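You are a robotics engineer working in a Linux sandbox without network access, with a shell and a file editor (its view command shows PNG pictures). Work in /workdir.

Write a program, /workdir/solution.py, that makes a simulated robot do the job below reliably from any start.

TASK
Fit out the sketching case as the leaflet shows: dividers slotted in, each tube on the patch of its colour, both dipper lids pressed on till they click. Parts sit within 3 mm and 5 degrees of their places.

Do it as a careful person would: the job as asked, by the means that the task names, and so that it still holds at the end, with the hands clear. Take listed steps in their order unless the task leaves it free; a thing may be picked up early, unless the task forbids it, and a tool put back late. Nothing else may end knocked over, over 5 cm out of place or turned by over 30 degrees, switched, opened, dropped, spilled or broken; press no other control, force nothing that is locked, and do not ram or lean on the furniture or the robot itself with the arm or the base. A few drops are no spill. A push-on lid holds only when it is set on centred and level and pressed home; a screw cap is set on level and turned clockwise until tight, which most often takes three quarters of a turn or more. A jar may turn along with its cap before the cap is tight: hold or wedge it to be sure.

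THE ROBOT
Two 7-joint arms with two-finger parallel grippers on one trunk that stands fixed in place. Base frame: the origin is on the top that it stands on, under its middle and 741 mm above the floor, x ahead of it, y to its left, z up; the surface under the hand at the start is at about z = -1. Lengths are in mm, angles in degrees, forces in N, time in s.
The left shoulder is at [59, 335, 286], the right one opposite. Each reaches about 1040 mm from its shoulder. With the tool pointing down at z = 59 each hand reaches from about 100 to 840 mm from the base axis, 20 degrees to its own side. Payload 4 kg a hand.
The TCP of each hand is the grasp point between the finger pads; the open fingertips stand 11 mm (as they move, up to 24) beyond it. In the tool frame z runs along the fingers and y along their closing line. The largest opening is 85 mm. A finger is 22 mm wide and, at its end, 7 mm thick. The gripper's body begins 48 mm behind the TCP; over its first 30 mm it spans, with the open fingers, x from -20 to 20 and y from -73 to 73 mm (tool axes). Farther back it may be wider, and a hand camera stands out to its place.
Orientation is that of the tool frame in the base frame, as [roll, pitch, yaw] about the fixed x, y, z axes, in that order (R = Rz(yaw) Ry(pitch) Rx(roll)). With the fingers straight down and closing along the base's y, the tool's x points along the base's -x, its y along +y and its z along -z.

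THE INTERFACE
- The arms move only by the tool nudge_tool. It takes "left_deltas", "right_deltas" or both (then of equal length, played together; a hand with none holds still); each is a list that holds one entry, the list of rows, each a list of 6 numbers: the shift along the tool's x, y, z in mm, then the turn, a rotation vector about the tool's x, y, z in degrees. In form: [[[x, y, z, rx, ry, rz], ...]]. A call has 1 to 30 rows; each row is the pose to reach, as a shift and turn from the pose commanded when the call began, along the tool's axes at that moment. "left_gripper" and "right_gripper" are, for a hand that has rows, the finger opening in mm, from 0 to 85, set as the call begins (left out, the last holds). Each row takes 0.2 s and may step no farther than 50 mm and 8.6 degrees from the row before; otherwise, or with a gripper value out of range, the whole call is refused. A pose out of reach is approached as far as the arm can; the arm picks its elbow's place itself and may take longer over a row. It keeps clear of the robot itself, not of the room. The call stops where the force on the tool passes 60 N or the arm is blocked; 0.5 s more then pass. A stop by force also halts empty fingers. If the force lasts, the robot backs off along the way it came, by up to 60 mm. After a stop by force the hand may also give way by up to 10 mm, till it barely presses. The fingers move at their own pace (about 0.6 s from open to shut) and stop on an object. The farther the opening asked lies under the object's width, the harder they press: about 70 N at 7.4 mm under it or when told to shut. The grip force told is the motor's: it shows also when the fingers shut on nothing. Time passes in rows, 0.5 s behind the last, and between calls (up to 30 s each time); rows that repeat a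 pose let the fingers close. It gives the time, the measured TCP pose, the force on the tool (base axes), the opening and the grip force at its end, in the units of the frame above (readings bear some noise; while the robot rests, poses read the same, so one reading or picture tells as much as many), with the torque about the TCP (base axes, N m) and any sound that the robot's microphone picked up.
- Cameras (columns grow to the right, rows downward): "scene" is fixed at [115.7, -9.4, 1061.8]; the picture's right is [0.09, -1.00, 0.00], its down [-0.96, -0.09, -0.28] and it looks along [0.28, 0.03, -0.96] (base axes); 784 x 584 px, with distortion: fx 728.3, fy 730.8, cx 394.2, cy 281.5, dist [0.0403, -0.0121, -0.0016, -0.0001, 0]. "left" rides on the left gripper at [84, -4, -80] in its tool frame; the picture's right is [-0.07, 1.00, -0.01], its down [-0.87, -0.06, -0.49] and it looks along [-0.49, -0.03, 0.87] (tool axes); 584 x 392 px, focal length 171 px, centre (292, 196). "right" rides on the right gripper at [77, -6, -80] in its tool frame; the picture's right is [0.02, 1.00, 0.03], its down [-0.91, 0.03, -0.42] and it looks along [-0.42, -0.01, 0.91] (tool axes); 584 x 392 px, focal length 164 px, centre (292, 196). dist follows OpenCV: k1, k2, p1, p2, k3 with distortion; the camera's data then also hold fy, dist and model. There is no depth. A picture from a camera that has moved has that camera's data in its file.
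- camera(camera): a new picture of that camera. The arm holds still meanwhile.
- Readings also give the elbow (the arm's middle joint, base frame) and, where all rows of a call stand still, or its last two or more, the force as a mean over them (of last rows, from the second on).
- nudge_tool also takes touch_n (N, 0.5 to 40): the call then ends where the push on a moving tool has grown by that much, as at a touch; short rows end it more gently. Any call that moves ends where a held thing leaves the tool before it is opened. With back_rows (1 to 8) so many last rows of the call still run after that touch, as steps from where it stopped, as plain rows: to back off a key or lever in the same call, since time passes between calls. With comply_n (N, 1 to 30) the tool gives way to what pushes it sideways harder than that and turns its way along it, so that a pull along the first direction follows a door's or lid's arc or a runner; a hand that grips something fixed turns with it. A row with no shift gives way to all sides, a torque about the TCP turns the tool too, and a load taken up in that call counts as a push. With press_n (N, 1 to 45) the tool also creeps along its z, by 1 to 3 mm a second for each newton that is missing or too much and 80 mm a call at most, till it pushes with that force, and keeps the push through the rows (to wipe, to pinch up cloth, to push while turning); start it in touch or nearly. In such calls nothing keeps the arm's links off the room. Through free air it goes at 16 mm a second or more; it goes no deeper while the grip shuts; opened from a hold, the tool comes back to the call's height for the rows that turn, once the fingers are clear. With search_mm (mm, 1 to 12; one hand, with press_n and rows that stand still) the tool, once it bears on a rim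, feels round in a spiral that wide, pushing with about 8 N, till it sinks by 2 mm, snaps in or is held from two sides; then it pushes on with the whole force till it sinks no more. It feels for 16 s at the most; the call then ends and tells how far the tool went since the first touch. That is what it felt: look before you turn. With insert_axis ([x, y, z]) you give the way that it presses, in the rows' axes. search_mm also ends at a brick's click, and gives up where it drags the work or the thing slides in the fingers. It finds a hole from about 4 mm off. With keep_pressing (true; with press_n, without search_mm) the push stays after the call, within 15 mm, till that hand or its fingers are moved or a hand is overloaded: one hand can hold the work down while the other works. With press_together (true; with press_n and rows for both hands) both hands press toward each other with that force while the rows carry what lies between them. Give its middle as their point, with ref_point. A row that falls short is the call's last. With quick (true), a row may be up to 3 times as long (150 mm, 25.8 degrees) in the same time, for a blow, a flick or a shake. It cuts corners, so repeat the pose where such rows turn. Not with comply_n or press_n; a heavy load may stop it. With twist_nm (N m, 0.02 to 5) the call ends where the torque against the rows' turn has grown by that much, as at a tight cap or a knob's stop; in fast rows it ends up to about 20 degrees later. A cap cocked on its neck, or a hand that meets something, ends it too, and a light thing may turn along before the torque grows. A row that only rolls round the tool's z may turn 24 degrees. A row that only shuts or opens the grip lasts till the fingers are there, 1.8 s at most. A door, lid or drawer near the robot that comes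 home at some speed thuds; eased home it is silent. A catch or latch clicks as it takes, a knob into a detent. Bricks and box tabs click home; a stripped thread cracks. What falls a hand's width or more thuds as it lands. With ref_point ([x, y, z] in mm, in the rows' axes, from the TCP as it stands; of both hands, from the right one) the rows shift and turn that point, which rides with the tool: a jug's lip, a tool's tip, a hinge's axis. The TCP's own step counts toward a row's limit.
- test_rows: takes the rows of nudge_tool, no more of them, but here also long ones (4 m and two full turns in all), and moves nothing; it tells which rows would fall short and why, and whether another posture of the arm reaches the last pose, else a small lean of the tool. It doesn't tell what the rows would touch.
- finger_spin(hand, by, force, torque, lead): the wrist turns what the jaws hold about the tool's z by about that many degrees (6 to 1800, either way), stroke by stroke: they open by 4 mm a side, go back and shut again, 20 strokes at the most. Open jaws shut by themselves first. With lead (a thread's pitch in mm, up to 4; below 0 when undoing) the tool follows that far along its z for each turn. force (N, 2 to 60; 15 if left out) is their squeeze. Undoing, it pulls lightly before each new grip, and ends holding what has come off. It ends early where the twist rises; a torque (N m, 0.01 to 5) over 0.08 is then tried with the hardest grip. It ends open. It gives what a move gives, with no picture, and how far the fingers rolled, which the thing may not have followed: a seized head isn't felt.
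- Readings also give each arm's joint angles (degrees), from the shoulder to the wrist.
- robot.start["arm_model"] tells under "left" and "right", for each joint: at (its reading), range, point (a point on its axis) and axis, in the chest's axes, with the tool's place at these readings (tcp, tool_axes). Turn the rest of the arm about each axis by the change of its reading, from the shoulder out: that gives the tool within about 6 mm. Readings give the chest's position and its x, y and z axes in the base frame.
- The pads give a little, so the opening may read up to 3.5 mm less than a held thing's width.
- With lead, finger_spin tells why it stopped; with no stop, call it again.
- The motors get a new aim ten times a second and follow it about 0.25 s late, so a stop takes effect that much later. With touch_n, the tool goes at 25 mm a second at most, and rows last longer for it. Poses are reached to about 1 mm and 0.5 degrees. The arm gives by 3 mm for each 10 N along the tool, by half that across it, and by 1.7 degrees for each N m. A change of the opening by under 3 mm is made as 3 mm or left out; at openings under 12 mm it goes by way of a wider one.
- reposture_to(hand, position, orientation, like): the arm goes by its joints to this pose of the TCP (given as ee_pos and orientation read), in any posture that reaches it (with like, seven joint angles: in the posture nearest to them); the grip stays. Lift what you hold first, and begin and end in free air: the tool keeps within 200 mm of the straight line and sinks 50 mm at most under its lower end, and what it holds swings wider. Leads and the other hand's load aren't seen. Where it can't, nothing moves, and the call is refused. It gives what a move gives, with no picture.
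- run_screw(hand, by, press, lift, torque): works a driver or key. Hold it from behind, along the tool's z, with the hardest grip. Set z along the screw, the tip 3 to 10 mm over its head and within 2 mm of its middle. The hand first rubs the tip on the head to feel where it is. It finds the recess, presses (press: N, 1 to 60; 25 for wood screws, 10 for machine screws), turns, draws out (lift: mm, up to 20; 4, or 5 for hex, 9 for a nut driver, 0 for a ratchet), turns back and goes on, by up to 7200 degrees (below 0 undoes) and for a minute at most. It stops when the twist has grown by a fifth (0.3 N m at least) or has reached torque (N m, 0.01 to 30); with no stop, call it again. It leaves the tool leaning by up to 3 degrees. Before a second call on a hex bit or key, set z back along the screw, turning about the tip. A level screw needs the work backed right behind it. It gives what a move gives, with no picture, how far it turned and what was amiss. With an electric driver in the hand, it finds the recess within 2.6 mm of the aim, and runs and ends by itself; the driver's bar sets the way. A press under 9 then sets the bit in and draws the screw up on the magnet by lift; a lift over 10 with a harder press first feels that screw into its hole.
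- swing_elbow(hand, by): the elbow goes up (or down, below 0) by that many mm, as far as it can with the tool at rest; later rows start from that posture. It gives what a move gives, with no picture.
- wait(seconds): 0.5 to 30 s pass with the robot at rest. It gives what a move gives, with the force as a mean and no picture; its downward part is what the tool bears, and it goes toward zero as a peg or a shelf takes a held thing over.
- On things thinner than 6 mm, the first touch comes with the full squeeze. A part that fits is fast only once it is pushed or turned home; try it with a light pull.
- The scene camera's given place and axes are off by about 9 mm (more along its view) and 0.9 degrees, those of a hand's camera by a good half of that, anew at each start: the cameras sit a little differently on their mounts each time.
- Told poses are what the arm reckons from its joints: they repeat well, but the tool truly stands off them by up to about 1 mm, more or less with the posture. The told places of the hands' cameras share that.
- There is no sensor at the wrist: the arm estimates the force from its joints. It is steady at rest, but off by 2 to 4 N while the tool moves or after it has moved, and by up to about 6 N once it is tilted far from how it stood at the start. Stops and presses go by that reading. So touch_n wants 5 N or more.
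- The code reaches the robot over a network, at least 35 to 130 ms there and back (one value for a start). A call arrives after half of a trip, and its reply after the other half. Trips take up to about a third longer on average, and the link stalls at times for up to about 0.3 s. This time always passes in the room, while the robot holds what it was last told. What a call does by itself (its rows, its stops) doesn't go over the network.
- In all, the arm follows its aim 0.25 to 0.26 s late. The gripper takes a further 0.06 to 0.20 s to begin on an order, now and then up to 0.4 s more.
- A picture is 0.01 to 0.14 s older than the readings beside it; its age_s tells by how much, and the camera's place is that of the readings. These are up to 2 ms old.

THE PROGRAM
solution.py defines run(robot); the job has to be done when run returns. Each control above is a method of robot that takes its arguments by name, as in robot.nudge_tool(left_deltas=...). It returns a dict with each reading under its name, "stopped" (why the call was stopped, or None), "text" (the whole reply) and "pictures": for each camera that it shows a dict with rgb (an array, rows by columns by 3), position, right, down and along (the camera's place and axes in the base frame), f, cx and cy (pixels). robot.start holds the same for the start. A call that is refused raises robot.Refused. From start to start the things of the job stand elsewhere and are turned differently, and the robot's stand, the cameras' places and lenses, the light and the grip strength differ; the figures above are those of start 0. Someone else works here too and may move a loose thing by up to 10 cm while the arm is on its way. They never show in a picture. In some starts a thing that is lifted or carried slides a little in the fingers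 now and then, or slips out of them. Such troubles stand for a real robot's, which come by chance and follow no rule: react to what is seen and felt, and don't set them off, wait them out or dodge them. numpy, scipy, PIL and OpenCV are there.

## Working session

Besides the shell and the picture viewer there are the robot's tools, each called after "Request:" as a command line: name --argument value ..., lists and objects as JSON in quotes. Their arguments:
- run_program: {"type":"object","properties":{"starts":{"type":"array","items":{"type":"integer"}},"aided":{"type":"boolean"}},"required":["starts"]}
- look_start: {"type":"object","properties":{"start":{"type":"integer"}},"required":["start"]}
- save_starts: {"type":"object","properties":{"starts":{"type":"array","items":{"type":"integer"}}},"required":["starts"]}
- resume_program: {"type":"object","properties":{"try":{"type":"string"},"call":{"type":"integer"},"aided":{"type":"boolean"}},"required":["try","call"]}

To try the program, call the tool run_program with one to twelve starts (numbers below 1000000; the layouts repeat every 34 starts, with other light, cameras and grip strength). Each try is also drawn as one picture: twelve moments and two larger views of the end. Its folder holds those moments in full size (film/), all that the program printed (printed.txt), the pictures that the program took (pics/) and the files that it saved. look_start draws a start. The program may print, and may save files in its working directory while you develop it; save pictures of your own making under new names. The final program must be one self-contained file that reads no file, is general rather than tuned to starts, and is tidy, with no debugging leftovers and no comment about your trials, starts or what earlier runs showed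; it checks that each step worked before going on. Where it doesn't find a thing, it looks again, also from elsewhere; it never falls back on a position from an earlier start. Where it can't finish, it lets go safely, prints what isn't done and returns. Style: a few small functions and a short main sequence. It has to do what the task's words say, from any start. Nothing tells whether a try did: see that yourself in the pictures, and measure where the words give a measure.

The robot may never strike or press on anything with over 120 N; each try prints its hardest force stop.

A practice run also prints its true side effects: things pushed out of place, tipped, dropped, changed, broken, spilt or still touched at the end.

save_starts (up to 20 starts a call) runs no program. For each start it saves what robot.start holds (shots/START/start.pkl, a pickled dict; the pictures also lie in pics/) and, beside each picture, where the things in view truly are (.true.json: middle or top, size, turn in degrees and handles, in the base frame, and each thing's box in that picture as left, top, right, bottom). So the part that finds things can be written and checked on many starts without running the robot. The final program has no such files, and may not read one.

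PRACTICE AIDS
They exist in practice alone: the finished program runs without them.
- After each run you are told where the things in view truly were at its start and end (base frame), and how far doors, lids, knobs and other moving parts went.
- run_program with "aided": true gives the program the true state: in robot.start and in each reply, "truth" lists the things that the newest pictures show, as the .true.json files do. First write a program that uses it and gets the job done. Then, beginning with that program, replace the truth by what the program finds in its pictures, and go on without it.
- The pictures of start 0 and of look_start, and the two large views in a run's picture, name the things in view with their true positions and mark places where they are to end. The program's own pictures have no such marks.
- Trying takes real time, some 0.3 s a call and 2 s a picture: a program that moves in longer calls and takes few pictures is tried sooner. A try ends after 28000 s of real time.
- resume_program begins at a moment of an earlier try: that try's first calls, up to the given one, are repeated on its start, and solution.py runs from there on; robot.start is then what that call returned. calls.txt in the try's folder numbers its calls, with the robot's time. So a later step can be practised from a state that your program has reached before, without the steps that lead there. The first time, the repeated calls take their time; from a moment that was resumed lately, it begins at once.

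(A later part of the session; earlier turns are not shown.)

```bash
cd /workdir && cat src/i_job.py
```

```text
# ---------------------------------------------------------------- checking and correcting

SEEN_IN_SEAT = {'long divider': .42, 'lid': .35, 'white tube': .12}  # more support than the empty seat would give


def locate(bench, seat, views):
    """The part that shows in or near a seat, or None."""
    pose = bench.case.pose @ seat.pose
    others = [thing for thing in bench.around(pose[:3, 3]) if thing.shape is not seat.kind or norm(thing.position - pose[:3, 3]) > 15]
    part = identify(seat.kind, pose, views, others)
    log('SEAT', seat.kind.name, difference(pose, part.pose) * seat.kind.fixable, 'support', part.support, STATE['both'])  #D
    true_seat(bench, seat)  #D
    return part if part.support > SEEN_IN_SEAT.get(seat.kind.name, .24) else None


def misfit(bench, seat, part):
    """How far a part is from its place, as a share of the 3 mm and 5 degrees that are allowed."""
    misses = [difference(bench.case.pose @ seat.pose, part.pose @ symmetry) for symmetry in seat.kind.symmetries]
    miss = min(misses, key=norm) * seat.kind.fixable
    miss[2] -= np.clip(miss[2], -1, 1.5)  # within what the pictures can tell of heights
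    return max(norm(miss[:3]) / 3, norm(miss[3:]) / 5)


def touch_top(bench, arm, part, goal):
    """Set the fingertips on a part that lies in the case, on a spot from where it can be slid to the goal."""
    kind = part.shape
    level = shift(*(part.position - goal[:3, 3])) @ about(goal[:3, 3], rotvec(part.pose @ inverse(goal)) * UP) @ goal
    tools = [level @ kind.pressing @ turn(z=spin) for spin in range(0, 360, 90 if kind.round else 180)]
    tools = [shift(*(goal - level)[:2, 3] * share) @ tool for share in (0, .3, .6, 1) for tool in tools]
    tool = min(tools, key=lambda pose: effort(arm.pose, pose) + 99 * (finger_room([bench.case], pose, kind.straddle) < .7))
    arm.grip(kind.straddle)
    arm.travel(shift(z=40) @ tool)
    arm.feel(shift(z=4) @ tool, touch_n=5)
    if not arm.stopped:
        arm.feel(shift(z=min(0, goal[2, 3] - level[2, 3]) - 3) @ tool, speed=10, touch_n=5)


def slide_home(bench, arm, seat, part):
    """Bear lightly on a part and slide it to its place."""
    goal = bench.case.pose @ seat.pose
    touch_top(bench, arm, part, goal)
    spin = rotvec(goal @ inverse(part.pose)) * UP * (not seat.kind.round)
    end = shift(*(goal - part.pose)[:2, 3]) @ about(part.position, spin) @ arm.pose
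    force = 12 if seat.kind.family == 'divider' else 5
    arm.bear(force)
    for share in (1, .5):
        arm.feel(nudged(arm.pose, share * difference(arm.pose, shift(z=arm.pose[2, 3] - end[2, 3]) @ end)), speed=5)
    arm.bear(-force)
    bench.rise(arm)


def press_lid(bench, arm, lid):
    """Press a lid ever harder until it clicks."""
    touch_top(bench, arm, lid, lid.pose)
    start, pushed = arm.force[2], 0
    while not arm.clicked and arm.force[2] - start < 42 and pushed < 70:
        arm.bear(7)
        pushed += 7
    arm.bear(-pushed)
    bench.rise(arm)


def settle(bench, arm, seat):
    """Look at the part in its seat, press it on if it is a lid, and slide it until it is well within its limits."""
    seat.found = None
    for allowed in (.55, .55, .7, .7, .9, .9):
        views = [arm.picture()] + side_views(arm, moved(bench.case.pose, seat.pose[:3, 3]), arm.pose)
        bench.follow_case(views, [Thing(seat.kind, bench.case.pose @ seat.pose)])
        part = locate(bench, seat, views)
        if part is None:
            raise Trouble('it is not in its seat')
        off, seat.needs_click = misfit(bench, seat, part), seat.needs_click and not arm.clicked
        if off > (2 if seat.needs_click else 5):
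            break
        if seat.needs_click:
            press_lid(bench, arm, part)
        elif off > allowed:
            slide_home(bench, arm, seat, part)
        else:
            seat.found = inverse(bench.case.pose) @ part.pose
            return
    bench.note(part, fallen=True)
    raise Trouble('it does not sit as it should')


def revisit(bench, seat):
    """Go over a seat that has its part in it already, and see that it sits right."""
    part = Thing(seat.kind, bench.case.pose @ seat.pose)
    arm = bench.open_arm if bench.open_arm.is_near(part.position) else bench.rack_arm
    bench.note(part)
    bench.lose(part)
    bench.park(arm.partner)
    arm.grip(60)
    azimuth = heading(part.position - arm.shoulder) - 60 * arm.side
    arm.travel(shift(*part.position[:2], bench.board[2, 3] + 85) @ pointing_down(azimuth))
    arm.clicked = False
    settle(bench, arm, seat)


def doubtful_seats(bench):
    """Look the whole case over, for parts that are no longer as they were left."""
    arm, doubtful = bench.open_arm, []
    bench.overview()
    arm.grip(85)
    views = [view for spot in moved(bench.case.pose, box([-70, 50], [-110, 0, 110], [0]))
             for view in arm.look(spot, 175, heading(-bench.case.pose[:, 0]))]
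    bench.follow_case(views)
    filled = [seat for seat in bench.seats if seat.found is not None and seat.kind.family != 'divider']
    for seat in filled:
        if not any(other.base is seat for other in filled):
            part = locate(bench, seat, nearest_views(views, moved(bench.case.pose, seat.pose[:3, 3]), 4) or views)
            doubtful += [seat] * (part is None or bool(misfit(bench, seat, part) > .8))
    return doubtful


# ---------------------------------------------------------------- the job

MOST_ATTEMPTS = 8


def recover(bench):
    """After a trouble: hands clear, and nothing in them."""
    for arm in 2 * sorted(bench.arms, key=lambda arm: bool(arm.held)):
        with contextlib.suppress(Trouble):
            if not arm.held and arm.squeeze > 1.5:
                arm.grip(arm.opening + 2 * LET_GO)
            if not arm.held and norm((arm.pose - arm.partner.pose)[:3, 3]) < 100:
                arm.move(arm.pose @ shift(z=-70), speed=60)
            bench.rise(arm)
            if arm.held:
                check_hold(bench, arm, arm.picture())
                bench.park(arm.partner)
                put_aside(bench, arm)


def attempt(step, bench, seat):
    """Try a step for a seat; after a trouble, tell of it and get ready to go on."""
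    try:
        step(bench, seat)
    except Trouble as trouble:
        log('TROUBLE', seat.kind.name, trouble); STATE['trouble'] = trouble = str(trouble)[:50]  #D
        print(f'{seat.kind.name}: {trouble}')
        recover(bench)
        dump(bench, 'retry')  #D
    except Exception as e: import traceback; log(traceback.format_exc()); print('CRASH', repr(e)[:80]); recover(bench)  #D


def put_in(bench, seat):
    """Take a part for a seat, turn it over if need be, set it in and check it."""
    arm = pick(bench, seat)
    lean = min(tilt(seat.pose @ symmetry @ inverse(arm.held.pose)) for symmetry in seat.kind.symmetries)
    if lean > (60 if seat.kind.round else 32) and seat.kind.family not in ('tube', 'brush'):
        arm = hand_over(bench, arm, seat)
    arm.clicked = False
    place(bench, arm, seat)
    seat.needs_click &= not arm.clicked
    if arm.is_near(moved(bench.case.pose, seat.pose[:3, 3])):
        settle(bench, arm, seat)
    else:
        revisit(bench, seat)


def fill(bench, seat):
    """One attempt at a seat. A part that lies nearly right in it is by turns pushed home and taken out again."""
    seat.attempts += 1
    bench.overview()
    if bench.missing(seat.kind):
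        bench.look_for(seat.kind)
        if seat.needs_click and not any(bench.over_case(part.position) for part in bench.loose):
            revisit(bench, seat.base)
    inside = [part for part in bench.loose if part.shape is seat.kind and misfit(bench, seat, part) < 5]
    if inside and (seat.attempts % 2 == 0 or seat.base and not seat.needs_click):
        bench.lose(inside[0])
        revisit(bench, seat)
    else:
        put_in(bench, seat)


def next_seat(bench):
    """The first seat of the leaflet that is empty and worth another attempt, or None."""
    return next((seat for seat in bench.seats if seat.found is None and seat.attempts < MOST_ATTEMPTS
                 and (seat.base is None or seat.base.found is not None)), None)


def fill_seats(bench):
    while seat := next_seat(bench):
        if not seat.attempts: dump(bench, seat.kind.name)  #D
        STATE['trouble'] = ''  #D
        attempt(fill, bench, seat)
        if 'nowhere' in STATE['trouble']: seat.attempts += 3  #D
        if seat.found is None and seat.attempts >= MOST_ATTEMPTS: raise Trouble('given up')  #D


def run(robot):
    bench = Bench(robot)
    try:
        bench.take_stock()
        fill_seats(bench)
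        dump(bench, 'review')  #D
        for seat in doubtful_seats(bench):
            attempt(revisit, bench, seat)
        fill_seats(bench)
        bench.park_both()
        dump(bench, 'end')  #D
    except Trouble as trouble:
        print(f'Cannot go on: {trouble}')
        recover(bench)
    undone = [seat.kind.name for seat in bench.seats or leaflet(1) if seat.found is None]
    print('Not done: ' + ', '.join(undone) if undone else 'The case is fitted out.')
```

```bash
cd /workdir && cat src/g_planning.py
```

```text
# ---------------------------------------------------------------- choosing a grasp

HOVER, LET_GO = 55, 3  # height from which a part is looked at; least opening beyond its width to let it go
REGRASP = 38  # the cost of setting a part aside to take it anew, where each mm that it has to drop costs 1
Plan = collections.namedtuple('Plan', 'cost grasp tool opening')


def tilt(tool):
    return np.degrees(np.arctan2(norm(tool[:2, 2]), -tool[2, 2]))


def effort(start, tool):
    """A cost for turning the tool to a pose, which favours an upright one."""
    return tilt(tool) / 4 + norm(difference(start, tool)[3:]) / 90


def finger_room(things, tool, *openings):
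    points = moved(tool, np.vstack([finger_points(opening) for opening in openings]))
    return min([thing.distance(points).min() for thing in things], default=99)


def above(bench, tool, hold, height):
    """The tool's pose raised until the part that it holds is that high over the case's floor."""
    return shift(z=bench.case.position[2] + height - moved(tool @ hold.pose, hold.shape.corners)[:, 2].min()) @ tool


def carrying_height(hold):
    """High enough to clear the case, even if the part has turned between the pads."""
    return 42 + .5 * hold.shape.half[0]


def hover_pose(bench, tool):
    hover = tool @ shift(z=-HOVER)
    return shift(z=max(0, bench.board[2, 3] + 75 - hover[2, 3])) @ hover


def headroom(bench, tool, opening):
    """How far above a pose the fingers have to stay, not to meet the case or what is in it."""
    points = moved(tool, finger_points(opening))
    points = points[points[:, 2] < points[:, 2].min() + 25]
    things = bench.ground, *bench.around(points.mean(0), 45)
    return 40 * (1 - min(thing.free_share(points + 40 * UP, points, .7).min() for thing in things))


def release_pose(bench, target, hold):
    """The lowest tool pose from which to let a part go onto its target.

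    A tube stands on its tail, its other end raised as far as the fingers need it to be.
    """
    goal, opening = bench.case.pose @ target, hold.width + LET_GO
    tool = goal @ inverse(hold.pose)
    if hold.shape.family == 'tube':
        tail, things = moved(goal, [-hold.shape.half[0], 0, 0]), bench.around(tool[:3, 3], 60)
        tools = (about(tail, -pitch * bench.case.pose[:3, 1]) @ tool for pitch in np.arange(0, 19, .5))
        tool = next((pose for pose in tools if finger_room(things, pose, opening) > 1), tool)
    return shift(z=headroom(bench, tool, opening)) @ tool


def drop(bench, target, tool, hold):
    """How far a part would fall to its target from a tool pose; infinite if that is too far for it."""
    height = moved(tool @ hold.pose - bench.case.pose @ target, hold.shape.corners)[:, 2].min()
    return height if height < (5 if hold.shape.family == 'tube' else 24) else np.inf


def way_in(bench, arm, seat, hold, start):
    """The cost and the best of the part's equal poses in a seat that the arm can reach with this hold, or None."""
    options = []
    for target in (seat.pose @ symmetry for symmetry in seat.kind.symmetries):
        if tilt(target @ inverse(hold.pose)) < 32:
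            tool = release_pose(bench, target, hold)
            options.append((drop(bench, target, tool, hold) + effort(start, tool), target, tool))
    for cost, target, tool in cheapest(options):
        if cost < REGRASP and arm.reaches(tool):
            return cost, target
    return REGRASP, None


def alike(a, b):
    """Whether the fingertips of two tool poses close on about the same spots."""
    return abs(a[:, 1] @ b[:, 1]) > .9 and norm((a - b) @ [0, 0, 22, 1]) < 12


def plan_grasp(bench, arm, part, seat, bound=150):
    """The best way for an arm to take a part for its seat, or None if all cost more than the bound."""
    kind, things = part.shape, bench.around(part.position, 120, part)
    firm = [thing for thing in things if thing not in bench.loose]

    def crowding(tool, width, spare):
        room, floor, wall = (finger_room(near, tool, width, width + spare) for near in (things, [bench.ground], [arm.room]))
        if floor < -3 or room < -1 and finger_room(firm, tool, width, width + spare) < -1:
            return np.inf
        return (16 - spare) / 2 + 2 * max(0, 4 - room) ** 2 + 60 * ramp(floor, 1.5, -1) ** 2 + 8 * max(0, 8 - wall)
    options, best = [], None
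    for symmetry, grasp in itertools.product(kind.symmetries, kind.grasps):
        tool = part.pose @ symmetry @ grasp.tool
        if tool[2, 2] < -.66:
            roll = abs(wrap(heading(tool[:, 0]) - heading(tool[:3, 3] - arm.shoulder)))
            failures = sum(alike(tool, failed) for failed in bench.failed_grasps)
            options.append((grasp.cost + tilt(tool) / 8 + roll / 90 + 25 * failures, grasp, tool))
    for least, grasp, tool in cheapest(options):
        if least > bound - 3:
            break
        cost, spare = min((least + crowding(tool, grasp.hold.width, spare), spare) for spare in (16, 11, 6))
        opening = grasp.hold.width + grasp.spare + spare
        if cost < bound and all(arm.posture(pose, 6, opening) is not None for pose in (tool, hover_pose(bench, tool))):
            cost += way_in(bench, arm, seat, grasp.hold, tool)[0]
            if cost < bound:
                best, bound = Plan(cost, grasp, tool, opening), cost
    return best


def waypoints(bench, arm, seat):
    """Places by which a small part is carried, so as not to pass over cells that are still empty."""
    (x, y), start = seat.pose[:2, 3], moved(inverse(bench.case.pose), arm.pose[:3, 3])
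    if seat.kind.half[0] > 60 or bench.over_case(arm.pose[:3, 3]):
        return []
    places = [(-165, -185), (-165, y)][int(start[0] < -130 or start[1] > 0):] if seat.base else [(x, -185)]
    return [moved(bench.case.pose, [*place, 0]) for place in places]


def spare_place(bench, arm):
    """A tool pose that sets the held part on a free place near the case, as nearly at rest as it can, or None."""
    hold, things, spots = arm.held, bench.around(bench.board[:3, 3], 999), []
    footprint = box(np.linspace(-1, 1, 15) * hold.shape.half[0], np.linspace(-1, 1, 4) * (hold.shape.half[1] + 12), [0])
    places = np.r_[box(range(-120, 121, 20), range(-330, -170, 20), [BOARD]), box([-235], range(-150, 151, 50), [TABLE])]
    for place, yaw in itertools.product(bench.scale * places, range(0, 360, 45)):
        spot = bench.board @ shift(*place) @ turn(z=yaw) @ hold.shape.rest
        room = min(thing.distance(moved(spot, footprint)).min() for thing in things)
        if room > 5 and (place[0] > -200 or yaw % 180 == 90):
            shared = all(each.is_near(spot[:3, 3]) for each in bench.arms)
            spots.append((abs(place[0]) / 40 - min(room, 30) - 12 * shared, spot, place[2]))
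    for most, (_, spot, level) in itertools.product((45, 30, 15, 0), cheapest(spots)[:30]):
        tool = min((spot @ symmetry @ inverse(hold.pose) for symmetry in hold.shape.symmetries),
                   key=lambda pose: effort(arm.pose, pose))
        tool = about(spot[:3, 3], unit(swing(tool[:3, 2], -UP)) * max(0, tilt(tool) - most)) @ tool
        tool = above(bench, tool, hold, level)
        rise = headroom(bench, tool, hold.width + LET_GO)
        if rise < 12 and arm.reaches(shift(z=rise) @ tool):
            return shift(z=rise) @ tool
    return None


def hands_gap(relative, opening, other_opening):
    """The space between a hand and another one at that pose in its frame."""
    def one_way(pose, own, other):
        fingers = np.c_[finger_points(own), np.zeros(len(finger_points(own)))]
        return clearance(Thing(gripper(round(other)), pose), np.r_[WRIST, fingers])
    return min(one_way(relative, opening, other_opening), one_way(inverse(relative), other_opening, opening),
               gap(WRIST, np.c_[moved(relative, WRIST[:, :3]), WRIST[:, 3]]))


def takeovers(bench, giver, seat):
    """Grasps with which the other hand could take the held part and set it in, and its pose in the giver's frame."""
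    hold, options = giver.held, []
    for symmetry, grasp in itertools.product(seat.kind.symmetries, seat.kind.usual_grasps):
        relative = hold.pose @ symmetry @ grasp.tool
        if relative[2, 2] < .3 and grasp.cost < 12 and not grasp.spare:
            room = min(hands_gap(relative, hold.width + extra, grasp.hold.width + 16 - extra) for extra in (0, 16))
            options += [(grasp.cost - min(room, 15), grasp, relative)] * int(room > 4)
    for _, grasp, relative in cheapest(options)[:12]:
        if way_in(bench, giver.partner, seat, grasp.hold, giver.pose)[1] is not None:
            yield grasp, relative


def meeting_poses(bench, giver, relative):
    """Poses of the giver's tool in which the two hands lean toward each other, each from its own side."""
    options = []
    for lean, spin, skew in itertools.product(range(0, 91, 15), range(0, 360, 30), (0, 30, -30)):
        taking = turn(z=skew) @ turn(x=lean * giver.side) @ pointing_down(spin)
        giving = taking @ inverse(relative)
        giving[:3, 3] = 0
        options.append((max(lean, tilt(giving)) + 40 * giving[1, 2] * giver.side + abs(skew) / 6, giving))
    places = [(-40, 0), (-40, -220)][::-1 if giver.held.shape.round else 1]
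    for place, height, (_, giving) in itertools.product(places, (100, 150), cheapest(options)[:24]):
        yield shift(*moved(bench.board, [*place, height])) @ giving


def plan_hand_over(bench, giver, seat):
    """The taker's grasp, its pose in the giver's frame, and the giver's pose."""
    taker, joints = giver.partner, giver.joints
    try:
        giver.joints = giver.posture(bench.parking(giver))
        for grasp, relative in list(takeovers(bench, giver, seat)):
            for pose in meeting_poses(bench, giver, relative):
                giver.joints = giver.posture(pose)
                if giver.joints is not None:
                    hovering = taker.posture(pose @ relative @ shift(z=-HOVER), 4, grasp.hold.width + 16)
                    if hovering is not None and taker.solve(pose @ relative, hovering) is not None:
                        return grasp, relative, pose
    finally:
        giver.joints = joints
    raise Trouble('the other hand cannot take it over')
```

```bash
cd /workdir && cat src/f_bench.py
```

```text
# ---------------------------------------------------------------- the bench

CLUTTER = Shape([(None, box([-900, 900], [-900, 900], [-100, 42]))])
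OPEN_VIEWS = [(160, -60, 90), (190, -200, 90), (190, -330, 90), (60, -330, 90), (60, -200, 90), (-70, -200, 90),
              (-70, -330, 90), (-190, -310, 90), (-200, -180, 90), (-190, -50, 90)]  # x, y, the camera's side
RACK_VIEWS = [(-190, 50, 90), (160, 70, 90), (30, 210, 90), (70, 200, -90), (30, 310, -90), (-130, 280, -90), (-110, 170, -90)]
SEEN_WELL = .3


def furniture(scale):
    """What the arms keep out of, round the middle of the board: the wall at its nearest, the leaflet, the cabinet."""
    return Shape([(None, box([-2000, 2000], [max(410, 385 * scale + 28.5), 900], [-900, 2000])),
                  (None, np.r_[box([195, 440], [-265, 265], [TABLE]), box([328, 410], [-265, 265], [262])]),
                  (None, box([120, 900], [-1200, -475], [-900, 170]))])


def spot_case(view):
    """A score and a rough pose for the case, from its coloured patches in one picture."""
    patches, plans, found = Shape(PATCHES[:4]), Plans([view], shift(450, 0, 12), (400, 400)), []
    for yaw in (*range(-24, 25, 3), *range(156, 205, 3)):
        score = correlate(plans.at(0, PAINTS[:4])[2:], templates(patches, PAINTS[:4], turn(z=yaw))[2:])
        peak = np.unravel_index(score.argmax(), score.shape)
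        found.append((score[peak], plans.frame @ shift(*plans.points[peak]) @ turn(z=yaw)))
    return max(found, key=lambda entry: entry[0])


def balance_colours(views, case, scale):
    """Set a camera's white balance by the white patch."""
    white = moved(case.pose, scale * box(np.linspace(15, 85, 8), [-95, -100, -105], [0]))
    seen = np.median([view.shows(white[None])[0] for view in views], (0, 1))
    views[0].lens.balance *= np.float32([185, 180, 170] / seen)


class Bench:
    """The arms, the case and the parts, as far as they are known."""

    def __init__(self, robot):
        self.arms = left, right = Arm(robot, 'left'), Arm(robot, 'right')
        left.partner, right.partner = right, left
        score, pose = max((spot_case(arm.view_from(robot.start)) for arm in self.arms), key=lambda entry: entry[0])
        log('spot', score, pose[:3, 3], heading(pose[:, 0]))  #D
        self.scale, self.case = 1., Thing(None, pose)
        self.set_board(pose)
        self.rack_arm, self.open_arm = (left, right) if pose[0, 0] > 0 else (right, left)
        self.seats, self.loose, self.lost, self.failed_grasps, self.overviews = [], [], {}, [], []

    def set_board(self, pose):
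        self.board = shift(*pose[:3, 3]) @ turn(z=heading(pose[:, 0]))
        self.ground, self.stands = (Thing(Shape(solids, self.scale), self.board) for solids in (GROUND, stands()))
        for arm in self.arms:
            arm.room, arm.clutter = Thing(furniture(self.scale), self.board), Thing(CLUTTER, self.board)

    def rise(self, arm):
        """Lift a hand straight up, clear of all that lies on the table."""
        lift = self.board[2, 3] + 85 - arm.pose[2, 3]
        if lift > 3:
            arm.move(shift(z=lift / 4) @ arm.pose, shift(z=lift) @ arm.pose, speed=100)

    def parking(self, arm):
        """A pose up and aside, out of the other arm's way, from which the hand's camera overlooks the table."""
        place = moved(self.board, [0, 315 if arm is self.rack_arm else -500, 340])
        return shift(*place) @ pointing_down(heading(self.board[0, 0] * self.board[:, 0]))

    def park(self, arm):
        if norm(difference(arm.pose, self.parking(arm))) > 10:
            arm.travel(self.parking(arm))

    def park_both(self):
        for arm in sorted(self.arms, key=lambda arm: arm.pose[2, 3]):
            self.park(arm)

    def calibrate(self, arm):
        """Look at the empty case from all sides, to learn its place and size and how the camera sits."""
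        target = moved(self.case.pose, [35, 15, 0])
        azimuth, views = heading(target - arm.shoulder), []
        for distance, side, lean in ((260, 130, 10), (170, 90, 25), (170, 20, -10), (200, -60, 25), (170, -100, 0),
                                     (190, -150, 20)):
            views += arm.look(target, distance, azimuth - arm.side * side, lean)
        case, scale = calibrate(PATCHES[:4], self.scale, self.case.pose, views, (20, 14, 10, 6, 4),
                                [30, 30, 15, .01, .01, 5, 4, 4, 6, .5, .5, .5, .002])
        case, scale = calibrate(PATCHES[:4], scale, case.pose, views, (4, 3, 2),
                                [30, 30, 15, .1, .1, 5, 8, 8, 12, 1, 1, 1, .1])
        balance_colours(views, case, scale)
        self.case, self.scale = calibrate(empty_case(), scale, case.pose, views, (3, 2, 2, 1.5, 1.5),
                                          [30, 30, 15, .1, .1, 5, 8, 8, 12, 1, 1, 1, .1])
        log('cal', arm.name, len(views), self.case.position, rotvec(self.case.pose), '%.4f' % self.scale, difference(np.eye(4), arm.lens.mount), arm.lens.balance)  #D
        return views

    def overview(self):
        """Keep pictures of the whole table from both parked hands, to tell later where a part has gone."""
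        self.park_both()
        self.overviews.append([arm.picture() for arm in self.arms])

    def take_stock(self):
        """Learn where the case and all the parts are."""
        views = []
        for arm in (self.open_arm, self.rack_arm):
            self.park(arm.partner)
            views += self.calibrate(arm)
            self.set_board(self.case.pose)
            views += self.survey(arm)
        self.seats, plans = leaflet(self.scale), Plans(views, self.board, (320, 450))
        for kind in sorted(dict.fromkeys(seat.kind for seat in self.seats), key=lambda k: k.name == 'dipper'):
            self.search(kind, plans)

    def survey(self, arm, turned=0):
        self.park(arm.partner)
        return [view for x, y, azimuth in (RACK_VIEWS if arm is self.rack_arm else OPEN_VIEWS)
                for view in arm.look(moved(self.board, [x, y, 0]), 195, heading(self.board[:, 0]) + azimuth + turned)]

    def placed(self):
        return [Thing(seat.kind, self.case.pose @ seat.found) for seat in self.seats if seat.found is not None]

    def around(self, point, reach=100, but=None):
        """The known things near a point."""
        return [thing for thing in (self.case, self.stands, *self.loose, *self.placed())
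                if thing is not but and thing.distance(point[None])[0] < reach]

    def over_case(self, point):
        return (abs(moved(inverse(self.case.pose), point)[:2]) < self.case.shape.corners.max(0)[:2]).all()

    def ground_under(self, point):
        return Thing(self.ground.shape, shift(z=-BOARD * self.scale) @ self.board) if self.over_case(point) else self.ground

    def arms_for(self, point):
        """The arms, the one on the point's side first."""
        return (self.rack_arm, self.open_arm)[::1 if moved(inverse(self.board), point)[1] > 40 else -1]

    def missing(self, kind):
        return (sum(seat.kind is kind and seat.found is None for seat in self.seats)
                - sum(part.shape is kind for part in self.loose))

    def note(self, part, fallen=False):
        """Count on where a loose part has just been seen."""
        part.fallen, part.last_seen = fallen, max(0, len(self.overviews) - 1)
        self.loose.append(part)

    def lose(self, part):
        """Count no more on where a loose part lay."""
        self.loose.remove(part)
        self.lost[part.shape] = part

    def search(self, kind, plans):
        """Add the missing parts of a kind that lie about in the plans to the known ones."""
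        def vacant(pose):
            point = pose[:3, 3]
            return not (self.over_case(point) or self.around(point, 6) or self.open_arm.room.distance(point[None]) < -5)
        poses, found = itertools.islice(sightings(kind, plans, stances(kind, self.scale)), 40), []
        for pose in itertools.islice(filter(vacant, poses), self.missing(kind) + 2):
            views = nearest_views(plans.views, pose[:3, 3])
            if len(views) > 1:
                found.append(identify(kind, pose, views, self.around(pose[:3, 3]), self.ground))
        for part in sorted(found, key=lambda thing: -thing.support):
            if part.support > SEEN_WELL and self.missing(kind) and vacant(part.pose):
                self.note(part)
            log('found' if part in self.loose else '  not', told(part, self.board))  #D

    def likely_places(self, old):
        """Where the table changed while a part left its old place, and that place itself."""
        points, overviews = moved(old.pose, .6 * old.shape.points)[None], self.overviews[old.last_seen:]
        steps = [Changes(*pair, self.board, (380, 450)) for pair in zip(overviews, overviews[1:])]
        step = max(steps, key=lambda step: step.amount(points))
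        log('changes', np.array([step.amount(points) for step in steps]).round())  #D
        poses = itertools.islice(sightings(old.shape, step, fallen_stances(old.shape)), 3)
        poses = sorted(poses, key=lambda pose: norm((pose - old.pose)[:2, 3]) < 10)
        return [old.pose, *poses] if old.set_aside or step.amount(points) < 40 else [*poses, old.pose]

    def examine(self, kind, pose):
        """Look at a place from all round, for a part that may lie there anyhow."""
        point, views = pose[:3, 3], []
        for arm in self.arms_for(point):
            if len(views) < 3:
                self.park(arm.partner)
                arm.grip(85)
                views = [view for spot in box([-55, 55], [-60, 60], [0])[[0, 1, 3, 2]]
                         for view in arm.look(point + spot, 180, heading(point - arm.shoulder) - 60 * arm.side)]
        if not views:
            return Thing(kind, pose)
        others = self.around(point, 100 + kind.half[0])
        part = best_of(identify(kind, start @ turn(y=flip), views, others, self.ground_under(point))
                       for start in tumbled(kind, pose, views, others) for flip in (0, 180))
        log('examined', moved(inverse(self.board), point), [v.number for v in views], told(part, self.board), true_miss(part))  #D
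        return part

    def look_for(self, kind):
        """Find a missing part: where the table has changed, then all over it from new sides."""
        if kind in self.lost:
            part = Thing(kind, None)
            for pose in self.likely_places(self.lost[kind]):
                if part.support < .55:
                    part = best_of([part, self.examine(kind, pose)])
            if part.support > SEEN_WELL:
                self.note(part, fallen=True)
        if self.missing(kind):
            turned = 50 * len(self.overviews) % 150 - 50
            self.search(kind, Plans(sum((self.survey(arm, turned) for arm in self.arms), []), self.board, (350, 450)))

    def follow_case(self, views, others=()):
        """See where the case stands now."""
        def case_near(pose, reaches):
            return fit(self.case.shape, pose, views, [5, 5, 1, .05, .05, 2], reaches, [*self.placed(), *others])
        case = case_near(self.case.pose, (6, 4, 2, 1.5))
        log('case', difference(self.case.pose, case.pose), 'support', case.support)  #D
        if case.support < .4:
            spotted = nudged(self.case.pose, difference(self.case.pose, spot_case(views[0])[1]) * [1, 1, 0, 0, 0, 1])
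            starts = [pose @ shift(*step) for pose in (self.case.pose, spotted) for step in box([-12, 0, 12], [-12, 0, 12], [0])]
            elsewhere = best_of(case_near(start, (12, 8, 5, 3, 2, 1.5)) for start in starts)
            log('case elsewhere', difference(self.case.pose, elsewhere.pose), 'support', elsewhere.support)  #D
            case = elsewhere if elsewhere.support > 1.3 * case.support else case
        if case.support < .2:
            raise Trouble('the case is not where it was')
        self.case = case
```

```bash
cd /workdir && cat src/c_parts.py; cat lg.sh
```

```text
# ---------------------------------------------------------------- the kit, at a scale of 1
# The case's frame lies in the middle of its floor, x away from the handle, y toward the yellow patch.

PAINTS = ('yellow', 'red', 'blue', 'green', 'white')
COLUMNS = 52.56 * np.array([2, 1, 0, -1, -2])
SHORT_SLOTS = 52.56 * np.array([-1.5, -.5, .5, 1.5])
LONG_SLOTS, SHORT_NOTCHES, BRUSH_RESTS = (.93, -52.73), (-24.45, -78.08), (-71.43, -93.5)
TUBE_ROW, CELL_ROW, WALL_TOP, BOARD, TABLE = 55.64, -25.9, 28.57, -5.5, -17.3
STAND_SLOTS = np.r_[box([-74.6, 133.4], [172.3, 208.8], [0]), box([-25.6, 84.4], [249.3, 288.6, 328, 367.6], [0])]


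def spans(half_length, gaps, half_gap):
    ends = sorted([-half_length, *(gap + side * half_gap for gap in gaps for side in (-1, 1)), half_length])
    return list(zip(ends[::2], ends[1::2]))


def lying(*rings):
    return lathe(*rings, sides=16)[:, [2, 0, 1]]


def divider(colour, half_length, notches, side, chamfer):
    """A plate with notches in its upper (side 1) or lower (side -1) edge."""
    solids = [(colour, box([-half_length, half_length], [-1.9, 1.9], [-11.2 * side, -.55 * side]))]
    for a, b in spans(half_length, notches, 2.68):
        cut_a, cut_b = (chamfer * (side < 0 or abs(end) < half_length) for end in (a, b))
        outline = [(a, -.55), (b, -.55), (b, 9.2), (b - cut_b, 11.2), (a + cut_a, 11.2), (a, 9.2)]
        solids.append((colour, [(x, y, side * z) for x, z in outline for y in (-1.9, 1.9)]))
    return solids


def empty_case():
    height = [.25, WALL_TOP]
    walls = [box(xs, [-134.28, 134.28], height) for xs in ([-118.69, -108.48], [113.2, 118.69])]
    walls += [box([108.48, 113.2], ys, height) for ys in spans(134.28, SHORT_SLOTS, 2.62)]
    for side in (-1, 1):
        walls.append(box([-118.69, 118.69], [side * 134.28, side * 139.89], height))
        walls += [box(xs, [side * 129.57, side * 134.28], height) for xs in spans(108.48, LONG_SLOTS, 2.62)]
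    rests = [np.r_[box([x], [y - 3.9, y + 3.9], [.2, 13.6]), box([x + side * 10.1], [y - 3.9, y + 3.9], [.2, 23.1])]
             for x in BRUSH_RESTS for y in (-49.9, 49.9) for side in (-1, 1)]
    floor, handle = box([-108, 108], [-129, 129], [TABLE, -.7]), box([-143, -119.5], [-46, 46], [7, 16])
    return ([('walnut', wall) for wall in walls] + PATCHES + [('beech', rest) for rest in rests]
            + [(None, floor), (None, handle)])


def stands():
    """The cheeks between which the dividers and the brushes are laid out."""
    cheeks = [box([-10, 10], [side * 2.8, side * 9.5], [BOARD, 12]) + slot for slot in STAND_SLOTS for side in (-1, 1)]
    cheeks += [box([side * 7, side * 12], [-4, 4], [BOARD, 12]) + [x, y, 0]
               for x in (-170, -120.5) for y in (263, 345) for side in (-1, 1)]
    return [('beech', cheek) for cheek in cheeks]


def tube(paint):
    rings = (-46, 16.8, 1), (-39.3, 16.8, 1), (3.6, 13.3, 9.25), (16.7, 12.7, 11.2), (28.7, 12.1)
    body = [(colour, lying(a, (b[0] - .1, *b[1:]))) for colour, a, b in zip(('white', paint) * 2, rings, rings[1:])]
    if paint == 'white':
        body = [(paint, lying(*rings[:2])), (paint, lying(*rings[1:]))]
    return body[::-1] + [(None, lying((28.7, 11.6), (33.1, 7.15))), ('black', lying((33.2, 7.35), (45.7, 7.35)))]


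PATCHES = [(paint, box(TUBE_ROW + np.array([-46.33, 46.33]), [y - 18.98, y + 18.98], [-.04, 0]))
           for paint, y in zip(PAINTS, COLUMNS)]
GROUND = [(None, box([-195.5, 168.5], [-385, 385], [TABLE, BOARD])), ('birch', box([-900, 900], [-450, 450], [-60, TABLE]))]
SOLIDS = {
    'long divider': divider('birch', 133, SHORT_SLOTS, 1, .85),
    'short divider': divider('beech', 86.43, SHORT_NOTCHES, -1, 1.75),
    'brush': [('maroon', lying((-81.5, 3.4), (-72, 4.55), (15, 4.5), (33.6, 4.1))),
              ('brass', lying((33.7, 4.2), (60.6, 3.25))), ('beech', lying((60.6, 3.25), (70, 3.25), (81.2, .3)))],
    **{paint + ' tube': tube(paint) for paint in PAINTS},
    'soap': [('pink', lathe((-12.25, 18.6), (-9.75, 21.08), (9.75, 21.08), (12.25, 18.6)))],
    'tape': [('teal', lathe((-11.15, 20.95), (11.15, 20.95))), ('walnut', lathe((11.2, 12.7), (11.24, 12.7)))],
    'sponge': [('orange', lathe((-13.3, 18.15), (-10.3, 21.15), (10.3, 21.15), (13.3, 18.15)))],
    'lid': [('black', lathe((-5.9, 21.2), (5.88, 20.95))), ('steel', lathe((5.86, 21), (5.9, 21)))],
    'dipper': [('steel', lathe((-15.6, 20), (8.9, 20.2), (10.4, 17.6))), ('steel', lathe((10.4, 17.6), (15.6, 17.6))),
               ('steel', lathe((15.65, 16.1), (15.69, 16.1)))]}
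GRIPS = {  # squeeze below the width, height of the fingertips, places along the part (best first), rolls
    'long divider': (9, -7, (0, -52, 52), (0, 5, 10, 15)), 'short divider': (9, -7, (6, 25, -4), (0, 4, 8, 12, 16, 20)),
    'brush': (4, -4.5, (0, 15, -15, 30), (0,)), 'tube': (5, -7, (44.4,), (0,)),
    'dipper': (3.5, 3.4, (0,), (0,)), 'lid': (3.5, -3.4, (0,), (0,)), 'soap': (3.5, 4.7, (0,), (0,)),
    'tape': (3.5, 6, (0,), (0,)), 'sponge': (4.5, 2, (0,), (0,))}
PRESSES = {  # where the fingertips bear on a part, if not shut on its middle: along it, height, lean, opening
    'long divider': (0, 11.2, 0, 0), 'short divider': (6, 11.2, 0, 0), 'brush': (0, 3.7, 0, 5), 'tube': (16, 9.5, -5, 13),
    'tape': (0, 11.2, 0, 16), 'dipper': (0, 15.7, 0, 22)}


class Hold(Thing):
    """A part between the pads, with its pose in the tool's frame."""

    def __init__(self, kind, pose, width):
        super().__init__(kind, pose)
        self.width = width


class Grasp:
    """A way to take a part: the tool's pose on it, and the hold that this gives.

    The fingers may come at a plate askew; it then turns flat to the pads.
    """

    def __init__(self, kind, tips, cost, askew=0):
        points = moved(inverse(tips), kind.points)
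        between = points[(abs(points[:, 0]) < 11) & (points[:, 2] < 0)]
        width, self.shallow = np.ptp(between[:, 1]), between[:, 2].min() > -4.5
        tool = tips @ shift(z=-fingertip(width))
        self.tool, self.hold = about(tips[:3, 3], [askew, 0, 0]) @ tool, Hold(kind, inverse(tool), width)
        self.cost, self.spare = cost + 6 * self.shallow, abs(askew) / 3


def usual_grasps(kind, scale, slope, height, places, rolls):
    """Ways to take a part from above as it rests."""
    sides = ((180, 0), (0, 6 * (kind.family == 'tube')))[:2 - kind.round]
    pitches = (0,) if kind.family == 'tube' else range(-45, 46, 15)
    for (rank, along), (azimuth, blind), pitch, roll in itertools.product(
            enumerate(places), sides, pitches, {*rolls, *np.negative(rolls)}):
        askew = roll * (kind.family == 'divider')
        tips = shift(along * scale, 0, height * scale) @ inverse(slope) @ turn(x=roll - askew) @ pointing_down(azimuth, pitch)
        yield Grasp(kind, tips, 2 * rank + abs(pitch) / 3 + abs(roll) / 3 + blind, askew)


def odd_grasps(kind, scale):
    """Ways to take a part that lies awkwardly, from (place along it, roll, pitch, depth beyond its middle)."""
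    leans = range(-30, 31, 15)
    if kind.round:
        ways = [(0, 0, pitch, 3.4) for pitch in range(60, 301, 15)]
        ways += [(0, roll, 0, -9) for roll in (90, 270, 180)[:2 + (kind.name == 'dipper')]]
    elif kind.family == 'divider':
        places = np.arange(38, kind.half[0] / scale - 8, 18)
        ways = itertools.product([*places, *-places], range(0, 360, 90), leans, (1.6, 6))
    elif kind.family == 'tube':
        ways = [*itertools.product((-10, 16), range(0, 180, 15), leans, (4,)),
                *itertools.product((45.2,), range(0, 180, 15), (-30, -18, -7, 4, 14), (3.5,))]
    else:
        ways = itertools.product((-55, -35, 0, 45), (0,), leans, (3,))
    for (along, roll, pitch, depth), azimuth in itertools.product(ways, (180, 0)[:2 - kind.round]):
        tips = shift(along * scale) @ turn(x=roll) @ pointing_down(azimuth, pitch) @ shift(z=depth * scale)
        yield Grasp(kind, tips, 16 + abs(along) / 10 + abs(pitch) / 6 * (not kind.round) - depth / 2)


class Kind(Shape):
    """One sort of part at the kit's scale: how it rests, which turns leave it the same, how it can be held."""

    def __init__(self, name, scale):
        super().__init__(SOLIDS[name], scale)
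        self.name, self.family, self.half = name, name.split()[-1], self.corners.max(0)
        self.round = self.family not in ('divider', 'tube', 'brush')
        slope = turn(y=-7.5 if self.family == 'tube' else 0)
        self.rest = self.resting(slope)
        spins = range(0, 360, 15 if self.round else 180 if name == 'long divider' else 360)
        rolls = range(0, 360, 15 if name == 'brush' else 360 if self.family in ('divider', 'dipper', 'lid') else 180)
        self.symmetries = [turn(z=spin) @ turn(x=roll) for spin in spins for roll in rolls]
        self.notches = scale * {'long divider': box(SHORT_SLOTS, [0], [6]),
                                'short divider': box(SHORT_NOTCHES, [0], [-4])}.get(name, np.zeros((0, 3)))
        self.fixable = np.array([1, 1, 1, name != 'brush', 1, not self.round]) + 1e-3
        self.squeeze, *grips = GRIPS.get(name) or GRIPS[self.family]
        self.usual_grasps = list(usual_grasps(self, scale, slope, *grips))
        self.grasps = self.usual_grasps + list(odd_grasps(self, scale))
        along, height, lean, self.straddle = PRESSES.get(name) or PRESSES.get(self.family, (0, self.half[2] / scale, 0, 0))
        self.pressing = shift(along * scale, 0, height * scale) @ pointing_down(0, lean) @ shift(z=-fingertip(self.straddle))

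    def resting(self, attitude):
        return shift(z=-moved(attitude, self.corners)[:, 2].min()) @ attitude


class Seat:
    """Where a part belongs in the case's frame, and where it was found once it had been put there."""

    def __init__(self, kind, pose, base=None):
        self.kind, self.pose, self.base = kind, pose, base
        self.found, self.needs_click, self.attempts = None, base is not None, 0

    def on_base(self):
        """The seat, centred on the part that it lies on, if there is one."""
        return Seat(self.kind, shift(*(self.base.found - self.pose)[:2, 3]) @ self.pose) if self.base else self


def leaflet(scale):
    """The seats in the order of the leaflet's steps."""
    kinds = {name: Kind(name, scale) for name in SOLIDS}

    def seat(name, x, y, z=0., yaw=0., base=None):
        return Seat(kinds[name], shift(x * scale, y * scale, z * scale) @ turn(z=yaw) @ kinds[name].rest, base)
    dippers = [seat('dipper', CELL_ROW, y) for y in COLUMNS[:2]]
    return ([seat('long divider', x, 0, yaw=90) for x in LONG_SLOTS]
            + [seat('short divider', 25.6, y, .3) for y in SHORT_SLOTS]
            + [seat(paint + ' tube', TUBE_ROW - .6, y) for paint, y in zip(PAINTS, COLUMNS)][::-1]
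            + dippers + [seat('lid', CELL_ROW, y, 24.6, base=dipper) for y, dipper in zip(COLUMNS, dippers)]
            + [seat(name, CELL_ROW, y) for name, y in zip(('soap', 'tape', 'sponge'), COLUMNS[::-1])]
            + [seat('brush', x, 0, 14.7, -90) for x in BRUSH_RESTS])


#!/bin/bash
# lg.sh RUN FROM-PATTERN NLINES : compact log
sed -n "/$2/,\$p" runs/$1/log.txt | head -${3:-30} | sed -E 's/ M \[[^]]*\]//; s/ J \[[^]]*\]//; s/ t [0-9.]+//; s/.stops so far[^}]*//; s/\((left|right) hand\): //; s/the force on the tool changed by/touch/; /^ *\. /s/([0-9]\.[0-9])[0-9]/\1/g' | cut -c1-${4:-170}
```

```bash
cd /workdir && grep -n "====" runs/027_start19/log.txt | head -20; ./lg.sh 027_start19 " \. 200 " 42 190
```

```text
115:==== long divider call 63 cpu 84.5 MB 318
159:==== long divider call 91 cpu 86.24 MB 318
203:==== short divider call 119 cpu 88.1 MB 318
247:==== short divider call 147 cpu 89.39 MB 318
300:==== short divider call 180 cpu 91.56 MB 318
342:==== short divider call 206 cpu 92.81 MB 318
363:==== retry call 222 cpu 93.54 MB 318
418:==== retry call 269 cpu 147.36 MB 318
462:==== retry call 306 cpu 190.58 MB 318
467:==== retry call 309 cpu 204.52 MB 318
471:==== retry call 311 cpu 218.7 MB 318
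475:==== retry call 313 cpu 232.82 MB 318
479:==== retry call 315 cpu 247.08 MB 318
483:==== retry call 317 cpu 261.35 MB 318
 . 200 r [30.8 27.0 29.2] az 0.4 [-0.1 0.3] F [0.5 1.6 1.3] w 20.0 0.1  
 . 201 r [30.5 26.6 84.9] az 0.4 [-0.1 0.3] F [ 0.5 1.3 -1.3] w 20.0 0.1  
 . 202 picture
 . 203 r [-14.3 92.8 94.6] az 0.3 [-0.1 -0.1] F [ 0.2 1.2 -1.6] w 20.0 0.2  
 . 204 picture
 . 205 r [-13.1 -38.5 94.2] az 0.3 [ 0. -0.1] F [-1.2 -0.6 -0.1] w 20.0 0.0  
 . 206 picture
case [-0.32 -0.12 -0.09 -0.03 0. 0.07] support 0.62
SEAT short divider [-1.15 -0.16 -0.39 0.34 0.01 0.04] support 0.71 [0.71 0.71]
trueseat short divider [-0.36 0.73 0.56] yaw 0.48 tilt 0
==== short divider call 206 cpu 92.81 MB 318
 . 207 r [ -0.0 315.1 340.0] az 179.9 [-0.2 0.2] F [-1.1 1.4 -0.3] w 20.0 0.1  
 . 208 picture
 . 209 picture
plan right 12.17 20.23 tilt 16.29
 . 210 r [ -0.0 315.1 339.9] az 179.9 [-0.1 0.2] F [-1.1 1.5 -0.2] w 20.0 0.0  
 . 211 r [ 70.8 313.5 91.5] az -179.1 [-0.2 -0.1] F [-0.3 0.1 0.8] w 20.0 0.1  
 . 212 picture
 . 213 r [ 24.9 356.3 81.7] az -179.4 [16.3 1.1] F [-1.2 1.9 -0.5] w 20.0 0.0  
 . 214 picture
seen short divider [ 27.8 378.1 12.7] yaw 179.8 tilt [-0.3 -0.7] support 0.80 moved [ 1.89 0.24 0.55 0.51 1.7 -0.98] [0.16 0.8 ] last 0.79 2
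 . 215 r [ 25.2 355.9 81.5] az -179.4 [16.3 1.1] F [-1.4 1.9 -0.5] w 26.8 0.1  
 . 216 r [ 20.5 357.9 60.9] az -179.9 [19.4 -0.3] F [-0.1 0.3 0.1] w 26.8 0.0  
 . 217 r [ 22. 369.8 28.6] az 179.7 [19.9 -0.5] F [-0.3 1.1 0.6] w 26.8 0.1  
 . 218 r [ 21.5 371.0 29.7] az 179.9 [18.1 -1.0] F [ 0.1 -0.7 3.6] w 4.8 78.6  
gripped short divider 0.91 78.6
 . 219 r [ 21.9 370.3 35.9] az 179.9 [18.7 -1.1] F [ 4. -2.3 -17.5] w 4.0 78.4  
 . 220 r [ 22.6 369.7 33.8] az 179.8 [19.2 0.1] F [-2.1 3.5 -3.2] w 4.0 78.7  
 . 221 r [ 21.5 370.7 37.1] az 179.4 [19.3 -1.0] F [ 0.4 1.4 -0.9] w 20.0 0.0  
 . 222 r [ 21.6 370.5 86.2] az 179.5 [19.2 -0.8] F [ 0.6 1.7 -1.2] w 20.0 0.1  
TROUBLE short divider it is stuck
==== retry call 222 cpu 93.54 MB 318
 . 223 r [ 0.4 314.6 340.0] az -179.9 [-0.2 0.1] F [ 0.3 0.3 -1.1] w 20.0 0.1  
 . 224 picture
 . 225 picture
changes [17.]
 . 226 r [ 0.4 314.8 339.6] az -179.9 [-0.1 -0. ] F [ 0.4 0.3 -1. ] w 85.2 0.1  
 . 227 r [130.3 306.6 112.4] az 166.9 [0.0 0.1 ] F [0.1 1.5 0. ] w 85.2 0.0  
 . 228 picture
 . 229 r [ 20.3 307.1 112.1] az 167.0 [-0.0 -0.1 ] F [-1.4 1.1 -0.6] w 85.2 0.1  
 . 230 picture
 . 231 r [ -0.3 314.7 340.2] az -179.8 [0.1 0.2] F [ 0.1 1.3 -0.9] w 85.2 0.0  
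```

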